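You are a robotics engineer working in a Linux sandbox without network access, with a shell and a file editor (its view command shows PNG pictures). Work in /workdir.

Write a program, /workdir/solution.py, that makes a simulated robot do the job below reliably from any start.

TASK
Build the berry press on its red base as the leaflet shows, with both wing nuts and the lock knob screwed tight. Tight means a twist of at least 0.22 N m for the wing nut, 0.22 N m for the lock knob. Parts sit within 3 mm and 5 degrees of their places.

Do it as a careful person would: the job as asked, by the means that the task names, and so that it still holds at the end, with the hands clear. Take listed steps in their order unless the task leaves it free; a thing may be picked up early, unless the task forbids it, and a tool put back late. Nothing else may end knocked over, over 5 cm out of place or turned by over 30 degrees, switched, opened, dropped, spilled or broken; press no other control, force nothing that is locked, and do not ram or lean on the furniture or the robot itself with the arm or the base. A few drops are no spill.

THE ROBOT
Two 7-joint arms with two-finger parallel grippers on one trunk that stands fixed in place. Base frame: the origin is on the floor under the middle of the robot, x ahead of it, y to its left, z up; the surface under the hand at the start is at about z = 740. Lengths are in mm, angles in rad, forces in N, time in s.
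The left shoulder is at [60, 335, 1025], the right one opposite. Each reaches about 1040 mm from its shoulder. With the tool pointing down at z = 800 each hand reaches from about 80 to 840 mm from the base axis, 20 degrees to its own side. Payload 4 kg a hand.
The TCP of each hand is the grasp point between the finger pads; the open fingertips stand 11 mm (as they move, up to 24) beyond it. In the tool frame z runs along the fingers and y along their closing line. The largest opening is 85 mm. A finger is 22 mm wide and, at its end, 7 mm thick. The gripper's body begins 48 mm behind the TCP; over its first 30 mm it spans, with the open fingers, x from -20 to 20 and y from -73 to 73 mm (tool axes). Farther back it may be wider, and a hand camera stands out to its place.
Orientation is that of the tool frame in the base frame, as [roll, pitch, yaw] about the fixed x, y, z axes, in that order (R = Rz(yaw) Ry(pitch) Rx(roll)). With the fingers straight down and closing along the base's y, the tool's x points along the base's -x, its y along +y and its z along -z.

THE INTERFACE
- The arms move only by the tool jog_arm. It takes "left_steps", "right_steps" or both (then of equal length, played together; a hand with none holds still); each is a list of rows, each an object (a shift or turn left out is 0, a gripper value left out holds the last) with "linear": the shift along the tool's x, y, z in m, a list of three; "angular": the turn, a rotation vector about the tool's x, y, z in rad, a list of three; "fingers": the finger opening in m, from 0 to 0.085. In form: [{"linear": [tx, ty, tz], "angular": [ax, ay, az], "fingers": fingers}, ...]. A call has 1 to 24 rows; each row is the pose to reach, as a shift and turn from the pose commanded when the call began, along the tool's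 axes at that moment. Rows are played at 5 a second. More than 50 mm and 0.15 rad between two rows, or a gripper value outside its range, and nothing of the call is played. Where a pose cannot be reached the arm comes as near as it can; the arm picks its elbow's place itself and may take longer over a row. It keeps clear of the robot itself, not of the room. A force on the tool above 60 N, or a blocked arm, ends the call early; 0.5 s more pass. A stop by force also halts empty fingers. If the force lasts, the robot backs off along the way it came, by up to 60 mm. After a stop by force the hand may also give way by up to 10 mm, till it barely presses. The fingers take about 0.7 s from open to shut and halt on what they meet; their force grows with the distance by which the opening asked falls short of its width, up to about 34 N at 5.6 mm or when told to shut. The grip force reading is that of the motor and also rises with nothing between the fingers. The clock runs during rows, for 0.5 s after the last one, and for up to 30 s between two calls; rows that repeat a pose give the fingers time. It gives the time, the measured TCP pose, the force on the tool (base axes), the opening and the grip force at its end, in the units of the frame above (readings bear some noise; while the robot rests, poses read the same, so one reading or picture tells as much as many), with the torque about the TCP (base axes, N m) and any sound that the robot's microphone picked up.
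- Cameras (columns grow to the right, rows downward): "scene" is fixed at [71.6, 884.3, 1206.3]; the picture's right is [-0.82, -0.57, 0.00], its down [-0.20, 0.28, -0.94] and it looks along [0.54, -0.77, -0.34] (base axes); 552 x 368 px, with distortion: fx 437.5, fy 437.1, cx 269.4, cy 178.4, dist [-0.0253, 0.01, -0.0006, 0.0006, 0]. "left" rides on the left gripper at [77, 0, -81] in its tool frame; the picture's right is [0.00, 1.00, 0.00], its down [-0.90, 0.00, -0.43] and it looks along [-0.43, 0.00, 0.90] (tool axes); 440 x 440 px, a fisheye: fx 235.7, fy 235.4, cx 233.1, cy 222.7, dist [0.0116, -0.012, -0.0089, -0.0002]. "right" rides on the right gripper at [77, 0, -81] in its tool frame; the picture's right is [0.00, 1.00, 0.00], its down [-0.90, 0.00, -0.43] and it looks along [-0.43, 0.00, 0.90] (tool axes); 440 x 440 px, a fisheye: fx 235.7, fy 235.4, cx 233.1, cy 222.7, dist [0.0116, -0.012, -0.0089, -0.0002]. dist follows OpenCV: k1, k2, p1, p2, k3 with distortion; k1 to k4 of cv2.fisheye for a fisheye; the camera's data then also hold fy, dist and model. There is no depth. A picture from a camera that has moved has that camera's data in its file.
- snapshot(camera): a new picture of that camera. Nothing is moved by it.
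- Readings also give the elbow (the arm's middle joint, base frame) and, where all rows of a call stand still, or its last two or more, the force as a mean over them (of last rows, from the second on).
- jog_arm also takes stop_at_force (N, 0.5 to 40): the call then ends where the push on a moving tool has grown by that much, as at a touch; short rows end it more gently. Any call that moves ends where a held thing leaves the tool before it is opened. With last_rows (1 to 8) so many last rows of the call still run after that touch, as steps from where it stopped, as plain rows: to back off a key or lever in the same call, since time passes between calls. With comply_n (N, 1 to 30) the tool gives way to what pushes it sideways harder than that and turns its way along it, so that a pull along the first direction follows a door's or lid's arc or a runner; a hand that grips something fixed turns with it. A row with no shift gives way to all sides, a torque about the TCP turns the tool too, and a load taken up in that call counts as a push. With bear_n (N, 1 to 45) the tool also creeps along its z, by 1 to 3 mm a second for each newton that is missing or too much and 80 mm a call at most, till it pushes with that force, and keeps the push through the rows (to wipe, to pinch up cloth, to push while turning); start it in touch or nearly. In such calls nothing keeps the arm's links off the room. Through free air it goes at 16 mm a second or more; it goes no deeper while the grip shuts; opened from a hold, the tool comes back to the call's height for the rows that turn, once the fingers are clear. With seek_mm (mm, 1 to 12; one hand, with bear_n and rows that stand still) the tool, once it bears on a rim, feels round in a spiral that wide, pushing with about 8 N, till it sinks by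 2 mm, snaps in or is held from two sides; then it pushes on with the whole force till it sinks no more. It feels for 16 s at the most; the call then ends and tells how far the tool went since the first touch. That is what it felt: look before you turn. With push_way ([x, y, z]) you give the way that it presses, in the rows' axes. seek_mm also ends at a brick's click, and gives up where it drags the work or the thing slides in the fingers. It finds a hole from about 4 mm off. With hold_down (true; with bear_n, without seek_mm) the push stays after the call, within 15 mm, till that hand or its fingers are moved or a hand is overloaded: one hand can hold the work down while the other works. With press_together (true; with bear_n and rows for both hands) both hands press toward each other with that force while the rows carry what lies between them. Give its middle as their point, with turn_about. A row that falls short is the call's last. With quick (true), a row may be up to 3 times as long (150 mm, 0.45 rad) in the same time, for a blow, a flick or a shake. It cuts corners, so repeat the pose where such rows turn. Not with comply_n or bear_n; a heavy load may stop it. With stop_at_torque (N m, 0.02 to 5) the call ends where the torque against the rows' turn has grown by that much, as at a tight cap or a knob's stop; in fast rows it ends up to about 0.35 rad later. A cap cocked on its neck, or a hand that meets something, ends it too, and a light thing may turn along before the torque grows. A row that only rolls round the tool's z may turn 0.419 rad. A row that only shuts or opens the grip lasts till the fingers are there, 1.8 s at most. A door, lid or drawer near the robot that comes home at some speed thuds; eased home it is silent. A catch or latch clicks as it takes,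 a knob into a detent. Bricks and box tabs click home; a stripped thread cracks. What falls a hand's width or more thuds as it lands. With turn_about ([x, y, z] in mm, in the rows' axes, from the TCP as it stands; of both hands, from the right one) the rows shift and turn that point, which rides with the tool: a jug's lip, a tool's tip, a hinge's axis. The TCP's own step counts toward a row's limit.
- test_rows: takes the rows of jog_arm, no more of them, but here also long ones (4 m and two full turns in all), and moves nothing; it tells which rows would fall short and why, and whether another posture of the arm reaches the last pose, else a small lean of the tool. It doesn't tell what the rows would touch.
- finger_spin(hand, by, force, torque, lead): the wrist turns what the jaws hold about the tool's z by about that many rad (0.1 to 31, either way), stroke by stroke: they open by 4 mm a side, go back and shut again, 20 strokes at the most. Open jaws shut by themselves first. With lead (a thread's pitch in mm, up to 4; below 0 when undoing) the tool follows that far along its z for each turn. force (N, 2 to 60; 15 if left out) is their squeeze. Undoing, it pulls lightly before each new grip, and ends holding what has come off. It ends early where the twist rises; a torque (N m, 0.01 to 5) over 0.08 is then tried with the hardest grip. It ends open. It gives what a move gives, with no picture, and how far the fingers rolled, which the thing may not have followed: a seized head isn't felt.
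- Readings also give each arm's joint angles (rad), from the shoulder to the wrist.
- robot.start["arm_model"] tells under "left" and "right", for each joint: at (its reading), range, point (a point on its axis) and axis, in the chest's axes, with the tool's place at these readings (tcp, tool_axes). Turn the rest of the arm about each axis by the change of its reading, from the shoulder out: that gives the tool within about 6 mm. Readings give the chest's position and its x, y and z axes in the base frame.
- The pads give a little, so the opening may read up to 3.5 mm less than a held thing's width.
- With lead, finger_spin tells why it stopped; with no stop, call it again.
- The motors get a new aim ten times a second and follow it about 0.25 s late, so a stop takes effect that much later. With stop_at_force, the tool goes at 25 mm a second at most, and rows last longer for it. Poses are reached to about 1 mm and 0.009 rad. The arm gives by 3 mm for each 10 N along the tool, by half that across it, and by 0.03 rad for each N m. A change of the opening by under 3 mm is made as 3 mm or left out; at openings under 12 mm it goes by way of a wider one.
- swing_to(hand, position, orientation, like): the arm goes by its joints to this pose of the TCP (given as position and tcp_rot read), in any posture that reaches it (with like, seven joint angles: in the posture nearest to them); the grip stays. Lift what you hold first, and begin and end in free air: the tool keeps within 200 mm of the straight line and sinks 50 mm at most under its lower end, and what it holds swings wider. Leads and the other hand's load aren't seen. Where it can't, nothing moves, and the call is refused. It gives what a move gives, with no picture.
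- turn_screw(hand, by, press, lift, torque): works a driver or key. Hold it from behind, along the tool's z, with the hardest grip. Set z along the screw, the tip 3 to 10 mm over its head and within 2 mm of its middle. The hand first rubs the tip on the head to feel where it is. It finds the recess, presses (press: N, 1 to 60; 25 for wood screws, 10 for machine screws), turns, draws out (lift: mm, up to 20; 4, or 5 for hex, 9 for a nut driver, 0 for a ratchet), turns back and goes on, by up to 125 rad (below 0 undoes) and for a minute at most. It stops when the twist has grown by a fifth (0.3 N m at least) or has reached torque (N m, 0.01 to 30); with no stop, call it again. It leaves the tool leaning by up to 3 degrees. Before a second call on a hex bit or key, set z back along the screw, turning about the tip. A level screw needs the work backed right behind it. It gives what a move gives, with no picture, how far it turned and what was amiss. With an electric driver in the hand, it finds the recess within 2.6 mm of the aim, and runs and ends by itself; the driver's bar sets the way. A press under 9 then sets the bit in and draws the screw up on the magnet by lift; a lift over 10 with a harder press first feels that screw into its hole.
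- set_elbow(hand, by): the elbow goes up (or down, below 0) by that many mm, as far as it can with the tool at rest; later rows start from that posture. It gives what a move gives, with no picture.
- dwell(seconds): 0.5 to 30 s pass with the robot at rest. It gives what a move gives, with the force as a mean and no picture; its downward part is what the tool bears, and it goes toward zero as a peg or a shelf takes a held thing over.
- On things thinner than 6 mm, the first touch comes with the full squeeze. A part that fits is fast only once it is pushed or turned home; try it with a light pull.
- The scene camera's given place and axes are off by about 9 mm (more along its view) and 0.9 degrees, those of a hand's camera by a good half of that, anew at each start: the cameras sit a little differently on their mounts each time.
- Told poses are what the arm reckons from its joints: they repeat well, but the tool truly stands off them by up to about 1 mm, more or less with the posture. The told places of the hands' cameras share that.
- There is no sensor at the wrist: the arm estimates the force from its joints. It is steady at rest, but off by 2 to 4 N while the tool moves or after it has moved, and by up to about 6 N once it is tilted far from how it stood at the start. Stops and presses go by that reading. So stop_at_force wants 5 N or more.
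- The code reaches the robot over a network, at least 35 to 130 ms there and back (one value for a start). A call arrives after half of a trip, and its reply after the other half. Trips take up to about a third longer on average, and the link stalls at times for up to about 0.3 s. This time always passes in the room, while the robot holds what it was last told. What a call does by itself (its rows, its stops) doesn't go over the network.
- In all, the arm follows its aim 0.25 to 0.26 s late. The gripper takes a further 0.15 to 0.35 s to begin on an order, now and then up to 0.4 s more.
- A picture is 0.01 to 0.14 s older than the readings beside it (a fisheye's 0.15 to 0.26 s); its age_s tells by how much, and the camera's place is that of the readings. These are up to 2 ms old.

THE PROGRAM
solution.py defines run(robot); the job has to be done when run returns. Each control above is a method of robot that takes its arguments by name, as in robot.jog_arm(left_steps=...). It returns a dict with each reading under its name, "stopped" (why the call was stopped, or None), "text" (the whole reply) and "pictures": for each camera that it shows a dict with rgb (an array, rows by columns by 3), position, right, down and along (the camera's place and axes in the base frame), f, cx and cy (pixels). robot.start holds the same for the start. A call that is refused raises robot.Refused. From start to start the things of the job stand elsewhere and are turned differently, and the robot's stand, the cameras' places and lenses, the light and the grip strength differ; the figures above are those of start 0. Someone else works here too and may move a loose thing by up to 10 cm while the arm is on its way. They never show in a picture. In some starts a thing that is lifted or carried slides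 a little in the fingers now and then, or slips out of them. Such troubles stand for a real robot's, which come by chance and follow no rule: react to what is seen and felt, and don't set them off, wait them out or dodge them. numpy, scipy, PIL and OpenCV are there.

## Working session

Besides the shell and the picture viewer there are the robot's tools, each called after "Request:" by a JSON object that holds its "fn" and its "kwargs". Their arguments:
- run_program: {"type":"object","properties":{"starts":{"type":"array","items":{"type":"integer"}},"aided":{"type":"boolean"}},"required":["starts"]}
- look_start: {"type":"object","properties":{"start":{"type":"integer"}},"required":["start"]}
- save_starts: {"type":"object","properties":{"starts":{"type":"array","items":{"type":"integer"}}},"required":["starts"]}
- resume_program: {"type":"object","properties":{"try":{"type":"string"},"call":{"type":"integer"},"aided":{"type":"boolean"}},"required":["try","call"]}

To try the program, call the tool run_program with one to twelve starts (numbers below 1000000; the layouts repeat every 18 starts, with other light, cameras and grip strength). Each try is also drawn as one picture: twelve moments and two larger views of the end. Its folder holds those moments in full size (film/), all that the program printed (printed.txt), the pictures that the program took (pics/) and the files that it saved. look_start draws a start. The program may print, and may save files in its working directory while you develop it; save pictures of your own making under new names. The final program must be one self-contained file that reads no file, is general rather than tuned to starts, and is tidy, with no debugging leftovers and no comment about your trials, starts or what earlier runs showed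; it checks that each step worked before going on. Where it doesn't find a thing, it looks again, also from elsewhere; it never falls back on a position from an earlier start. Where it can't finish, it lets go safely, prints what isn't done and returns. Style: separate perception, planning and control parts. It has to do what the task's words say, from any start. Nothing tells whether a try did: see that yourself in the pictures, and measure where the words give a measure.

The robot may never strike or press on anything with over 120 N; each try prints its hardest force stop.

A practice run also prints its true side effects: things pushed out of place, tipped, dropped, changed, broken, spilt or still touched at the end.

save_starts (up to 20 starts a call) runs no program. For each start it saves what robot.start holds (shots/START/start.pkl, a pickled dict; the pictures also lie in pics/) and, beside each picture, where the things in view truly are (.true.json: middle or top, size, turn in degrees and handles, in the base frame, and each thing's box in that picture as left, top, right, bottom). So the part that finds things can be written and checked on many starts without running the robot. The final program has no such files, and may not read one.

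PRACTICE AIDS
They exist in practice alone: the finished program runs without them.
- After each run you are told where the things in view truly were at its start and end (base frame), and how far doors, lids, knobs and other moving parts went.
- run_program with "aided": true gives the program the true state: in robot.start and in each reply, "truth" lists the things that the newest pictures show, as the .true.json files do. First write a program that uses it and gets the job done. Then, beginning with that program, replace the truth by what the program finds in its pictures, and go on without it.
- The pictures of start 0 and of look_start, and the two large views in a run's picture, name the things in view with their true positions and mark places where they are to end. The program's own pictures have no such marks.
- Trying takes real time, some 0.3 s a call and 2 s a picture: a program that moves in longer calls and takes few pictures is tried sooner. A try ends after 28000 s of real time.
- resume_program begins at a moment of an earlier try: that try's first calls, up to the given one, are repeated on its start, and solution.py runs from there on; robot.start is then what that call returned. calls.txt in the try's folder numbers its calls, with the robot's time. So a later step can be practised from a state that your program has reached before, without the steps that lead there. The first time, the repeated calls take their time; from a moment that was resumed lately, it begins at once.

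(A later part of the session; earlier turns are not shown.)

View /workdir/runs/021_start4020/film.png

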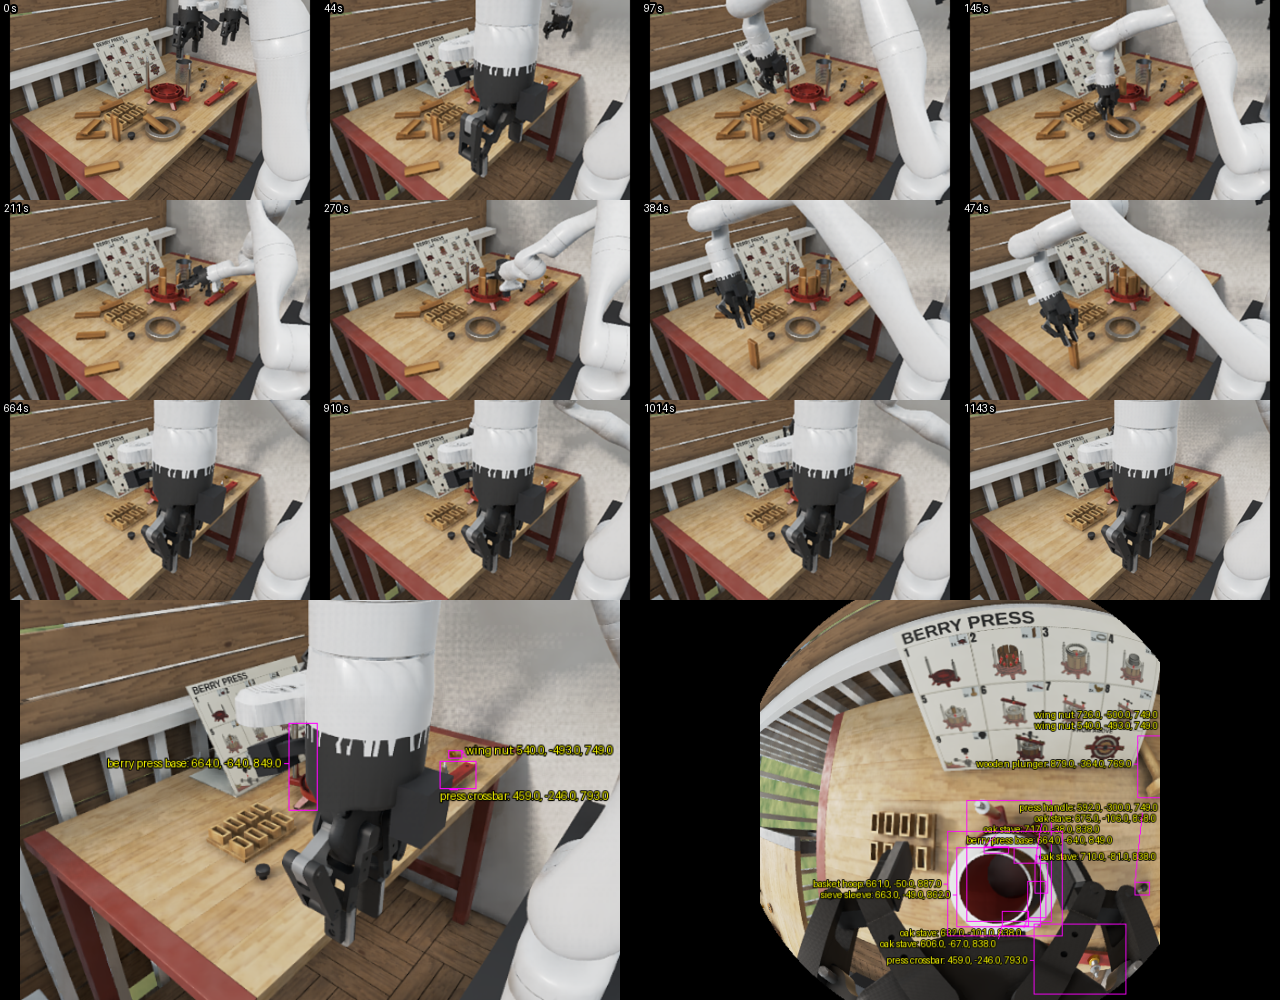

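```bash
cd /workdir/runs && paste <(head -520 019_start4020/calls.txt) <(head -520 021_start4020/calls.txt) | awk '{d=$2-$6; if ((d-p)^2>0.09) print $1,$2,$4,"|",$6,$8, d; p=d}' | head -30
```

```text
309 511.1 jog_arm | 511.8 jog_arm -0.7
312 513.1 jog_arm | 514.5 jog_arm -1.4
385 614.8 jog_arm | 617.0 jog_arm -2.2
405 661.8 jog_arm | 664.2 jog_arm -2.4
414 676.4 jog_arm | 677.6 jog_arm -1.2
419 682.2 jog_arm | 682.5 jog_arm -0.3
425 689.5 jog_arm | 688.8 jog_arm 0.7
426 692.4 jog_arm | 691.0 jog_arm 1.4
434 703.3 jog_arm | 700.4 jog_arm 2.9
454 731.9 jog_arm | 729.5 jog_arm 2.4
473 758.4 jog_arm | 753.7 jog_arm 4.7
477 763.3 jog_arm | 757.1 jog_arm 6.2
483 773.1 jog_arm | 766.2 jog_arm 6.9
486 778.2 jog_arm | 768.6 jog_arm 9.6
489 782.0 jog_arm | 770.6 jog_arm 11.4
492 789.8 jog_arm | 777.8 jog_arm 12
495 792.6 jog_arm | 779.8 jog_arm 12.8
500 800.9 jog_arm | 787.1 jog_arm 13.8
504 805.7 swing_to | 794.1 swing_to 11.6
513 823.5 jog_arm | 810.9 jog_arm 12.6
516 827.2 jog_arm | 814.2 jog_arm 13
518 830.5 jog_arm | 816.9 jog_arm 13.6
```

```bash
cd /workdir/runs && for d in 01[478]_start*; do echo -n "$d: "; grep -E "TWIST|WRENCH| turns" $d/log.txt | sed -E 's/.*TWIST \(.(.)[a-z]*., ([0-9]+).*/|\1\2/; s/.*WRENCH (T|F)[a-z]* calls ([0-9]+).*/\1\2/; s/.* turns (.*)/n\1/' | tr '\n' ' '; echo; done
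```

```text
014_start3006: |l0 T5 n6.2 |r3 T7 n6.2 |l12 n2.3 DOUBT |r12 n8.0 
014_start3007: |l15 F15 T8 n6.2 |r0 T7 n6.2 |l12 n6.6 
014_start3008: |l0 T6 n6.2 |r3 T6 n6.2 |l9 n4.3 DOUBT |r12 n6.9 
014_start3009: |r0 T10 n6.3 |l3 T8 n6.1 |r9 n6.6 
014_start3010: |r0 T6 n6.2 |r12 T8 n6.1 |r12 n6.6 
014_start3011: |r12 T7 n6.1 |r0 T7 n6.3 |r3 n7.7 DOUBT |r3 n10.0 
014_start3012: 
014_start3013: |l0 T8 n6.2 |r3 T8 n6.2 |l6 n6.6 DOUBT |l9 n7.4 
014_start3014: |l3 T7 n6.2 |r9 T9 n6.3 |l12 n4.9 DOUBT |l12 n8.0 
014_start3015: |l21 F15 T9 n6.2 |l0 T9 n6.2 |l12 n1.7 DOUBT |l12 n8.0 
014_start3016: |r0 T7 n6.2 
014_start3017: |r6 T6 n6.2 |l12 T8 n6.1 |r12 n6.6 
017_start3018: |l21 T12 n6.2 |l0 T8 n6.2 |l15 n6.6 
017_start3019: |r0 T6 n6.3 |l3 T6 n6.3 |r9 n6.6 
017_start3020: 
017_start3021: |l0 T6 n6.3 |r3 T5 n6.3 |l9 n6.6 
017_start3022: |l0 T8 n6.2 |l0 T6 n6.2 |l0 n6.9 
017_start3023: |r0 T7 n6.2 |l0 T7 n6.2 |l3 n6.6 
017_start3027: |r0 T7 n6.2 |l3 F10 T5 n6.2 |r9 n6.6 
017_start3034: |r0 T8 n6.2 |r0 F15 T7 n6.2 |r0 n7.4 
017_start3036: |l21 F17 F15 T6 n6.9 |l0 T7 n6.2 |l15 n6.9 
017_start3037: |r0 T7 n6.2 |l3 F7 T6 n6.2 |r9 n6.6 
017_start3039: 
017_start3040: |l0 T8 n6.3 |l0 T10 n6.2 |l0 n6.6 
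018_start3046: |r0 T6 n6.2 |r12 T11 n6.2 |r12 n6.6 
018_start3047: 
018_start3052: |r0 T9 n6.2 |r0 F15 T5 n6.2 
018_start3054: 
018_start3055: |r0 T6 n6.2 |l3 T5 n6.2 |r9 n6.6 
018_start3056: |r0 T5 n6.2 |r9 T8 n6.2 |r9 n6.6 
018_start3057: |l0 T6 n6.2 |r3 T8 n6.2 |l9 n6.9 
018_start3058: |l0 T7 n6.2 |l0 T7 n6.2 |l0 n7.2 
018_start3059: |r0 T6 n6.3 |l0 T6 n6.2 |l3 n6.9 
018_start3070: |r0 T7 n6.2 |r0 T8 n6.2 |r0 n6.6 
018_start3074: |r0 T9 n6.1 |l6 T7 n6.2 |r9 n6.6 
018_start3076: |l0 T9 n6.2 |l0 T6 n6.2 |l0 n6.6 
```

```bash
cd /workdir; ls; wc -l src/*; ls dev; ls runs | tail -30
```

```text
dev
pics
runs
shots
solution.py
src
start0
view
   244 src/a_geometry.py
   197 src/b_models.py
   651 src/c_perception.py
   778 src/d_planning.py
   259 src/e_control.py
   490 src/f_job.py
  2619 total
all.sh
ba.pkl
ba.py
ba2.py
base.py
build.py
cache_mount0.pkl
cache_mount1.pkl
cache_mount10.pkl
cache_mount11.pkl
cache_mount12.pkl
cache_mount14.pkl
cache_mount15.pkl
cache_mount16.pkl
cache_mount17.pkl
cache_mount2.pkl
cache_mount3.pkl
cache_mount5.pkl
cache_mount6.pkl
cache_mount7.pkl
cache_mount8.pkl
cache_mount9.pkl
cache_world0.pkl
cache_world1.pkl
cache_world10.pkl
cache_world11.pkl
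cache_world12.pkl
cache_world14.pkl
cache_world15.pkl
cache_world16.pkl
cache_world17.pkl
cache_world2.pkl
cache_world3.pkl
cache_world5.pkl
cache_world6.pkl
cache_world7.pkl
cache_world8.pkl
cache_world9.pkl
cal0.py
calib.py
cam.py
cl.sh
collect.py
cs.py
d1.py
d2.py
d3.py
data.py
dry.py
ed.py
elbow.py
exp1.py
exp2.py
exp_common.py
fuzz.py
fz_plot.py
grip.pkl
gripfit.py
h.sh
h0.py
h1.py
h2.py
hv.py
k1.py
k2.py
lg.sh
lk.py
ls.py
m2.py
m3.py
m_base.py
m_rest.py
meas.py
multi.py
plan.py
q1.py
r1.py
r2.py
r3.py
r4.py
r5.py
r6.py
r7.py
rp.py
s1.py
s2.py
s3.py
sheet.py
sol.py
src_v1
t1.py
t10.py
t11.py
t2.py
t20.py
t21.py
t22.py
t23.py
t3.py
t30.py
t31.py
t32.py
t33.py
t34.py
t35.py
t36.py
t37.py
t4.py
t40.py
t41.py
t42.py
t43.py
t44.py
t45.py
t5.py
t6.py
t7.py
t8.py
t9.py
tablefind.py
unused.py
v1.py
v2.py
v3.py
v4.py
v5.py
v6.py
v7.py
v8.py
wrap.py
x1.py
x2.py
x3.py
x4.py
x5.py
017_start3034
017_start3036
017_start3037
017_start3039
017_start3040
018_start3046
018_start3047
018_start3052
018_start3054
018_start3055
018_start3056
018_start3057
018_start3058
018_start3059
018_start3070
018_start3074
018_start3076
019_start4014
019_start4015
019_start4016
019_start4017
019_start4018
019_start4019
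019_start4020
019_start4021
019_start4022
019_start4023
019_start4024
019_start4025
021_start4020
```

```bash
cd /workdir; cat src/f_job.py
```

```text
# ======================================================================================
# Control: taking parts up, putting them in, and screwing them tight
# ======================================================================================

NUT_TWIST, KNOB_TWIST = 0.35, 0.24
LEAST_TURNS, MOST_TURNS = 4.5, 10


class Stuck(Exception):
    """The job cannot go on."""


class Fitter:
    """The hands' skills. Each checks its outcome and raises Mishap where that is not as it should be."""

    def __init__(self, robot):
        self.crew = Crew(robot)
        self.room, self.arms = self.crew.room, self.crew.arms
        self.lookout = Lookout(self.crew)
        self.fitted = self.lookout.fixed
        self.tight, self.turns, self.lost_at = [], collections.Counter(), None

    def the(self, kind):
        return next((thing for thing in self.room.things if thing.kind is kind), None)

    def free_seats(self, kind):
        """The free seats for a kind of part, and a cost that has the far ones filled first."""
        seats = seats_of(kind, self.the(SEATS[kind].on))
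        taken = [thing.pose[:3, 3] for thing in self.fitted if thing.kind is kind]
        seats = np.array([seat for seat in seats if all(norm(seat[:2, 3] - at[:2]) > 20 for at in taken)])
        return seats, (norm(seats[:, :2, 3]).max() - norm(seats[:, :2, 3])) / 200

    def lose(self, thing):
        self.room.things = self.room.without(thing)
        self.lost_at = thing.middle

    def confirm(self, arm, thing):
        """Fit a thing anew from where the hand is; tells how it has to be moved to match."""
        fresh = refit(thing, [arm.look()], self.room.without(thing))
        if fresh.score < 0.28:
            self.lose(thing)
            self.lookout.doubted.append(thing)
            raise Mishap(f'the {thing.kind.name} is not where it was')
        change = fresh.pose @ inverse(thing.pose)
        thing.pose, thing.views = fresh.pose, fresh.views
        return change

    def approach(self, way, closed):
        """Bring the fingers round or behind a thing, as it is seen from close by."""
        arm, thing = way.arm, way.thing
        end = way.moves[-1] @ way.tool
        self.crew.travel(arm, backed(way.tool, STAND_OFF), way.posture, [way.tool, end, shifted(end, LIFT * Z)], way.opening)
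        self.room.failures.append(way.tool)
        change = self.confirm(arm, thing)
        self.room.failures.pop()
        tool = shifted(way.tool, carry(change, thing.middle) - thing.middle) if thing.kind.round or not closed else change @ way.tool
        if self.room.hand_gap(np.array([tool, tool]), [way.width, way.opening], [thing]).min() < -0.5:
            raise Mishap(f'the {thing.kind.name} needs another grasp')
        arm.go(backed(tool, 45))
        arm.go(backed(tool, 6), stop_at_force=12) and arm.go(tool, 3, stop_at_force=12)
        self.lose(thing)
        if norm((arm.pose - tool)[:3, 3]) > 3:
            self.room.failures.append(way.tool)
            raise Mishap(f'something is in the way at the {thing.kind.name}')
        return tool

    def shove(self, way):
        """Push a thing along the table, and find it again."""
        arm, slide = way.arm, way.moves[-1][:3, 3]
        self.approach(way, False)
        self.room.shoved_from.append(way.thing.middle)
        arm.go(shifted(arm.pose, slide), 10, stop_at_force=14)
        arm.go(shifted(arm.pose, 6 * Z - 6 * unit(slide)), 8)
        self.room.failures.append(way.tool)
        self.lost_at = carry(way.end, way.thing.kind.middle)
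        self.recover()

    def fetch(self, pick):
        """Take a thing up and see how it lies in the hand."""
        arm, thing = pick.arm, pick.thing
        level = laid_level(thing)[1] < 0.5
        tool, sink = self.approach(pick, True), Z * 0
        if thing.kind is NUT and abs(thing.pose[2, 0]) > 0.2:  # one of its wings lies on the table
            sink = Z * (TABLE_Z - 0.7 - carry(tool, lattice([-11, 11], [0], [fingertip(pick.width)]))[:, 2].min())
            arm.go(shifted(tool, sink))
        arm.grip(0)
        if abs(arm.width - pick.width) > 3.5:
            self.room.failures.append(pick.tool)
            arm.grip(pick.opening)
            raise Mishap(f'the grasp of the {thing.kind.name} failed')
        arm.load = Load(thing.kind, inverse(shifted(pick.tool, sink)) @ pick.body, pick.width, pick.opening, pick.tool)
        free = pick.moves[-1] @ arm.pose
        path = stepped([arm.pose, *pick.moves @ arm.pose, shifted(free, 12 * Z)], 5, TURN / 2)
        if not (arm.play(path, stop_at_force=25) and arm.go(shifted(free, LIFT * Z), 25)):
            arm.rest(1)
            if arm.holds:
                self.room.failures.append(pick.tool)
                arm.grip(pick.opening)
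                arm.load = None
            raise Mishap(f'the {thing.kind.name} did not come up')
        self.check_load(arm, arm.look(), 1.2 if level else 2.5)
        self.lost_at = None

    def check_load(self, arm, view, doubt=0.4):
        """Measure how the held thing lies in the hand."""
        load = arm.load
        if not arm.holds:
            raise Mishap(f'the {load.kind.name} has slipped out')
        pinch = carry(arm.pose, Z * (fingertip(load.width) - 7))
        thing = fit_in_hand(load.kind, arm.carried.pose, arm.pose, pinch, view, self.room.things, doubt)
        if thing.support > 0.3:
            load.held = inverse(arm.pose) @ thing.pose

    def release(self, arm):
        """Let go, and draw the hand back; gives the thing as it was left."""
        thing, opening = arm.carried, arm.load.opening
        arm.load = None
        arm.grip(opening)
        self.room.things.append(thing)
        arm.go(backed(arm.pose, 24), 8, stop_at_force=15)
        arm.go(backed(arm.pose, STAND_OFF - 24))
        return thing

    def set_down(self, arm):
        """Put the held thing on a free spot of the table. The grasp has not got it to a seat, so another is preferred next."""
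        load = arm.load
        places, costs, rise = self.room.spots(load.kind, self.the(BASE).middle, (0, 2, 5, 15))
        ways = self.room.ways(load.kind, places, costs, load.grasp, rise, [arm])
        if not ways:
            raise Mishap(f'there is no place for the {load.kind.name}')
        way = ways[0]
        self.crew.travel(arm, shifted(way.tool, 25 * Z), way.posture, [way.tool, backed(way.tool, STAND_OFF)])
        self.check_load(arm, arm.look())
        tool = way.body @ inverse(load.held)
        arm.go(shifted(tool, 8 * Z), 15, stop_at_force=9) and arm.go(shifted(tool, -0.3 * Z), 1.5, stop_at_force=6)
        thing = self.release(arm)
        thing.pose = laid_level(Thing(thing.kind, way.body))[0]
        self.room.failures.append(load.taken_at)
        self.confirm(arm, thing)
        return thing

    def measure_press(self, arm, view, kind):
        """Fit anew the part of the press that this kind of part goes on; gives its pose as this arm now has it."""
        carrier = self.the(SEATS[kind].on)
        others = self.room.without(carrier, kind is NUT and self.the(CROSSBAR)) + ([arm.carried] if arm.load else [])
        fresh = fit_standing(FRAME if kind is NUT else carrier.kind, carrier.pose, [view], others)
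        if fresh.support < 0.35 and not self.fitted:
            self.set_down(arm)
            self.lose(carrier)
            raise Mishap('the base is not where it was')
        if fresh.support < 0.3:
            return carrier.pose
        level = aimed(np.r_[fresh.pose[:2, 3], carrier.pose[2, 3]], Z, fresh.pose[:3, 0])
        change = level @ inverse(carrier.pose)
        for thing in [self.the(BASE), *self.fitted]:
            thing.pose = change @ thing.pose
        return fresh.pose

    def deliver(self, arm):
        """Bring the held part to a seat and put it in; tells whether there was a way to."""
        load, kind = arm.load, arm.load.kind
        seat, carrier = SEATS[kind], self.the(SEATS[kind].on)
        places, costs, rise = seat.places(*self.free_seats(kind))
        ways = self.room.ways(kind, places, costs, load.grasp, rise, [arm])
        if not ways or ways.cost[0] > 1.5 * HOPELESS:
            return False
        way = ways[0]
        release = (carry(way.body, kind.middle) - carry(carrier.pose, kind.middle))[2] - seat.height
        home = inverse(carrier.pose) @ shifted(way.body, -Z * release)
        hover = shifted(way.tool, Z * (seat.clear - release))
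        self.crew.travel(arm, hover, way.posture, [way.tool, backed(way.tool, STAND_OFF)])
        if seat.clear > seat.entry + HOVER:
            self.check_load(arm, arm.look())
            arm.go(shifted(carrier.pose @ home, Z * (seat.entry + HOVER)) @ inverse(load.held), stop_at_force=9)
        if not any(self.insert(arm, home, release, radius) for radius in (4, 6, 8)):
            self.room.failures.append(way.tool)
            raise Mishap(f'the {kind.name} does not go in')
        thing = self.release(arm)
        thing.pose = carrier.pose @ home
        self.check_seated(arm, thing)
        self.fitted.append(thing)
        return True

    def insert(self, arm, home, release, radius):
        """One try at lowering the load into its seat, feeling round so far; it is lifted out again if that fails.
        Tells whether the hand is done with it: it is down, or it has slipped out and may have dropped in."""
        load, seat = arm.load, SEATS[arm.load.kind]
        view = arm.look()
        if not arm.holds:
            return True
        self.check_load(arm, view)
        goal = self.measure_press(arm, view, load.kind) @ home

        def tool_at(height):
            return shifted(goal, Z * height) @ inverse(load.held)

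        def height():
            return (arm.carried.pose - goal)[2, 3]

        arm.go(tool_at(seat.entry + 7), 8)
        if arm.go(tool_at(max(seat.entry - 6, release)), 2, stop_at_force=10) and height() > release + 1:
            arm.go(tool_at(release), 4, stop_at_force=10)
        if height() > release + 1.5 and arm.holds:
            arm.seek(radius)
        view = arm.look()
        if not arm.holds:
            return True
        self.check_load(arm, view)
        foot = carry(arm.carried.pose, load.kind.corners)
        foot = foot[foot[:, 2] < foot[:, 2].min() + 3.5].mean(0)
        if height() < release + 2 and (load.kind is not STAVE or norm((foot - goal[:3, 3])[:2]) < 6):
            return True
        arm.go(shifted(arm.pose, Z * (seat.entry + HOVER - height())), 10)
        return False

    def check_seated(self, arm, thing):
        """See that a part sits where it should, from more sides if the first look leaves a doubt."""
        views, others = [arm.look()], self.room.without(thing)
        for more in (2, 0):
            fresh = fit_on_seat(thing.kind, thing.pose, views, others)
            if fresh.support > 0.42 and (fresh.shown > 0.5 or not more) and misfit(thing.kind, fresh.pose, thing.pose) < 1:
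                return fresh
            views += self.lookout.around(thing.middle, 230, more, [thing])
        if fresh.support > 0.42:
            thing.pose, thing.views = fresh.pose, views
        else:
            self.lose(thing)
        raise Mishap(f'the {thing.kind.name} is not seated')

    def find_on_thread(self, arm, thing, top, doubt):
        """See how far a nut or knob is down from where it was put on. In doubt, it is lost if it does not show there."""
        views, others = [arm.look()], self.room.without(thing)
        for more in (2 * doubt, 0):
            fresh = fit_on_thread(thing.kind, top, TWISTS[thing.kind].sink, views, others)
            if fresh.score > 0.45 and norm((fresh.pose - top)[:2, 3]) < 6:
                thing.pose = aimed(np.r_[top[:2, 3], fresh.pose[2, 3]], Z, fresh.pose[:3, 0])
                return (top - thing.pose)[2, 3]
            views += self.lookout.around(thing.middle, 200, more, [thing])
        if doubt:
            self.fitted.remove(thing)
            self.lose(thing)
            raise Mishap(f'the {thing.kind.name} is not on its stud')
        return 0

    def screw(self, thing):
        """Screw a nut or knob down its stud till it is tight, and see that it is down."""
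        kind, twist, seat = thing.kind, TWISTS[thing.kind], SEATS[thing.kind]
        carrier = self.the(seat.on)
        top = inverse(carrier.pose) @ min(seats_of(kind, carrier), key=lambda T: norm((T - thing.pose)[:3, 3]))
        centre = top[:3, 3] + Z * (twist.centre - twist.sink)
        way = self.room.best_twist(thing, carry(carrier.pose, centre), twist)
        if way is None:
            self.room.failures.clear()
            raise Mishap(f'the {kind.name} is out of reach')
        arm, place = way.arm, inverse(carrier.pose) @ way.tool
        onward = twist.rehearsal(way.tool, carry(carrier.pose, centre))[:-1]
        self.crew.travel(arm, backed(way.tool, 45), way.posture, onward, twist.opening)
        view = arm.look()
        there = self.measure_press(arm, view, kind)
        if twist.fork:
            wings = fit_on_thread(kind, there @ top, twist.sink, [view], self.room.without(thing)).pose[:3, 0]
            strokes = self.fork_strokes(arm, there @ place, wings, twist)
        else:
            strokes = self.grip_strokes(arm, there @ place, carry(there, centre), twist)
        tight = False
        for turns, tight in strokes:
            self.turns[thing] += turns
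            if tight:
                break
        arm.go(backed(arm.pose, 45 + (arm.pose - there @ place)[:3, 3] @ arm.pose[:3, 2]), 15)
        doubt = not tight or self.turns[thing] < LEAST_TURNS
        down = self.find_on_thread(arm, thing, carrier.pose @ top, doubt)
        if not tight or doubt and down < twist.sink / 2:
            self.room.failures.append(way.tool)
            raise Mishap(f'the {kind.name} is not screwed home')
        self.tight.append(thing)

    def fork_strokes(self, arm, tool, wings, twist):
        """Run a wing nut down with the open fingers as a fork; yields each stroke's turns, and whether the nut is tight."""
        window, play = twist.window, 0.72

        def angle():
            return turn_between(tool, arm.pose) @ tool[:3, 2]

        wings = np.arctan2(wings @ tool[:3, 1], wings @ tool[:3, 0])
        for _ in range(2 * MOST_TURNS):
            start = (wings + window + 0.05) % np.pi - window - 0.05
            down = tool @ pose(turn=Z * start)
            arm.roll(start - angle())
            arm.go(backed(down, 36), fingers=twist.opening)
            if not arm.go(down, 10, stop_at_force=12):
                return
            for _ in range(4):
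                if angle() > window - 0.04 or arm.roll(window - angle(), 0.17, stop_at_torque=0.36):
                    break
                arm.go(tool @ pose(turn=Z * (angle() - 0.45)), fingers=twist.opening)
                if self.wrench(arm, twist.opening):
                    yield (angle() - start) / (2 * np.pi), True
                arm.go(tool @ pose(turn=Z * angle()), fingers=twist.opening)
            wings = angle() - play
            arm.go(tool @ pose(turn=Z * (angle() - 0.3)))
            arm.go(backed(arm.pose, 36))
            yield max(wings - start, 0) / (2 * np.pi), False

    @staticmethod
    def wrench(arm, opening):
        """Pinch a wing nut's hub and turn against its wings in small steps; tells whether it is tight.
        Its twist is the torque that goes when the fingers open."""
        arm.grip(0)
        moment, width = arm.moment[2], arm.width
        for _ in range(12):
            arm.jog([pose(turn=Z * 0.07)] * 2)
            if arm.moment[2] - moment > 1.7 * NUT_TWIST or arm.width > width + 2.5:
                break
        loaded = arm.moment[2]
        arm.grip(opening + 9)
        return loaded - arm.moment[2] > NUT_TWIST

    @staticmethod
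    def grip_strokes(arm, tool, centre, twist):
        """Turn the knob down till the pads slip on it; yields each stroke's turns, and whether the knob is tight.
        Its twist is the torque that goes when the fingers open."""
        stroke = [twist.turned(tool, centre, angle) for angle in np.linspace(-twist.window, twist.window, 16)]
        felt, at = [], arm.go(tool, 10, stop_at_force=12) and arm.play(stroke[7::-1])
        for _ in np.arange(0, MOST_TURNS, twist.window / np.pi) if at else ():
            arm.grip(0)
            gripped = abs(arm.width - grasps_of(KNOB).widths[0]) < 3.5 and arm.jog(inverse(stroke[0]) @ stroke[1:], stop_at_torque=1.2)
            loaded = arm.moment[2]
            arm.grip(twist.opening)
            felt = felt[-2:] + [loaded - arm.moment[2]]
            yield gripped * twist.window / np.pi, len(felt) == 3 and min(felt) > 0.6 * KNOB_TWIST and np.mean(felt) > KNOB_TWIST
            if not (gripped and arm.jog(inverse(stroke[-1]) @ stroke[-2::-1])):
                return
            if norm((arm.pose - stroke[0])[:3, 3]) > 1.5:
                arm.go(stroke[0])

    def recover(self):
        """Bring the hands into free air after a mishap, and look for what was lost."""
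        for arm in self.arms:
            if arm.load:
                arm.rest(1)
            if arm.load and not arm.holds:
                self.lost_at, arm.load = arm.carried.middle, None
            if not arm.parked and not arm.load and self.lost_at is not None and arm.pose[2, 3] < TABLE_Z + 150:
                arm.go(backed(arm.pose, 20), 8, stop_at_force=20) and arm.go(backed(arm.pose, 45))
        if self.lost_at is not None and not any(arm.load for arm in self.arms):
            spot, self.lost_at = self.lost_at, None
            self.lookout.search_near(spot)


# ======================================================================================
# The job
# ======================================================================================

MOVES_PER_PART, SEARCH_ROUNDS = 24, 6


class Job(Fitter):
    """Builds the press part by part, in the leaflet's order."""

    def __init__(self, robot):
        super().__init__(robot)
        self.handy = []

    def wanting(self, kind):
        """How many parts of a kind are not yet in place, or not yet tight."""
        return STOCK[kind] - sum(thing.kind is kind for thing in (self.tight if kind in TWISTS else self.fitted))

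    def loose(self, *kinds):
        """The loose parts of some kinds, the most urgent first."""
        return sorted((thing for thing in self.room.without(*self.fitted) if thing.kind in kinds), key=self.urgency, reverse=True)

    def urgency(self, thing):
        """Parts near the base and parts on top of others are best taken first."""
        top = carry(thing.pose, thing.kind.corners)[:, 2].max() - TABLE_Z
        return 4 * ramp(norm((thing.middle - self.the(BASE).pose[:3, 3])[:2]), 230, 140) + ramp(top, 14, 60)

    def choose(self, kind):
        """The best pick of a part of this kind: straight to a seat if that can be done, else to a free spot."""
        targets = [SEATS[kind].places(*self.free_seats(kind))]
        targets += [self.room.spots(kind, self.the(BASE).middle, drops) for drops in ((0,), (0, 5))]
        best = None
        for thing in self.loose(kind):
            bonus, upright = self.urgency(thing), max((thing.pose @ twin)[2, 2] for twin in kind.twins) > 0.95
            for (places, costs, rise), good_enough in zip(targets, (3, 4.5, 11)):
                pick = (best is None or best.cost + bonus > good_enough) and self.room.best_pick(thing, places, costs, rise)
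                if pick:
                    pick.direct = places is targets[0][0]
                    pick.cost += (0 if pick.direct else 1.5 + 4 * upright - min(costs)) - bonus
                    best = pick if best is None or pick.cost < best.cost else best
        return best

    def clear_ground(self):
        """Move a part that the growing press would hem in; tells whether there was one to move."""
        hemmed = []
        for thing in self.loose(*PARTS):
            if thing not in self.handy:
                (hemmed if self.room.hemmed_in(thing, self.the(BASE)) else self.handy).append(thing)
        for thing in hemmed:
            pick = self.room.best_pick(thing, *self.room.spots(thing.kind, self.the(BASE).middle))
            if pick:
                self.fetch(pick)
                self.handy.append(self.set_down(pick.arm))
                return True
        return self.dislodge(hemmed)

    def dislodge(self, things):
        """Pull one of the things out from under others, or else push one to a better place; tells whether that could be done."""
        pull = next(filter(None, map(self.room.best_pull, things)), None)
        shove = None if pull else next(filter(None, map(self.room.best_shove, things)), None)
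        if pull:
            self.fetch(pull)
            self.handy.append(self.set_down(pull.arm))
        elif shove:
            self.shove(shove)
        return bool(pull or shove)

    def search(self, kind):
        if self.lookout.rounds == SEARCH_ROUNDS:
            raise Stuck(f'a {kind.name} is nowhere to be seen')
        self.lookout.search_everywhere(kind)

    def take(self, kind):
        """Take up a part of this kind; where none can be taken, dislodge one, or look for them anew."""
        pick = self.choose(kind)
        if pick and pick.cost < 2 * HOPELESS:
            self.fetch(pick)
            if not pick.direct:
                self.set_down(pick.arm)
        elif not self.dislodge(self.loose(kind)):
            self.room.failures.clear()
            if kind in self.lookout.missing:
                self.search(kind)
            for thing in self.loose(kind)[:1]:
                self.lookout.search_near(thing.middle)

    def advance(self, kind, clearing):
        """Make one move toward having a part of this kind in place."""
        arm = next((arm for arm in self.arms if arm.load), None)
        slack = [thing for thing in self.fitted if thing.kind in TWISTS and thing not in self.tight]
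        if self.the(BASE) is None:
            self.search(BASE)
        elif arm:
            if arm.load.kind is not kind or not self.deliver(arm):
                self.set_down(arm)
        elif slack:
            self.screw(slack[0])
        elif not (clearing and self.clear_ground()):
            self.take(kind)

    def fit(self, kind):
        """Put one more part of a kind in its place."""
        wanting = self.wanting(kind)
        for move in range(MOVES_PER_PART):
            try:
                self.advance(kind, clearing=len(self.fitted) < 2 and move < 8)
            except Mishap:
                self.recover()
            if self.wanting(kind) < wanting:
                return
        raise Stuck(f'a {kind.name} could not be fitted')

    def build(self):
        self.lookout.first_survey()
        for kind in PARTS:
            while self.wanting(kind):
                self.fit(kind)

    def withdraw(self):
        """Put down what is still held, and bring the hands clear."""
        for arm in self.arms:
            for _ in range(4):
                try:
                    if arm.load:
                        self.set_down(arm)
                    self.crew.park(arm)
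                except Mishap:
                    self.recover()


def run(robot):
    cv2.setNumThreads(1)
    job = Job(robot)
    try:
        job.build()
    except (Stuck, Mishap) as reason:
        print(f'Stopped: {reason}. Not done:', ', '.join(f'{job.wanting(kind)} x {kind.name}' for kind in PARTS if job.wanting(kind)))
    job.withdraw()
```

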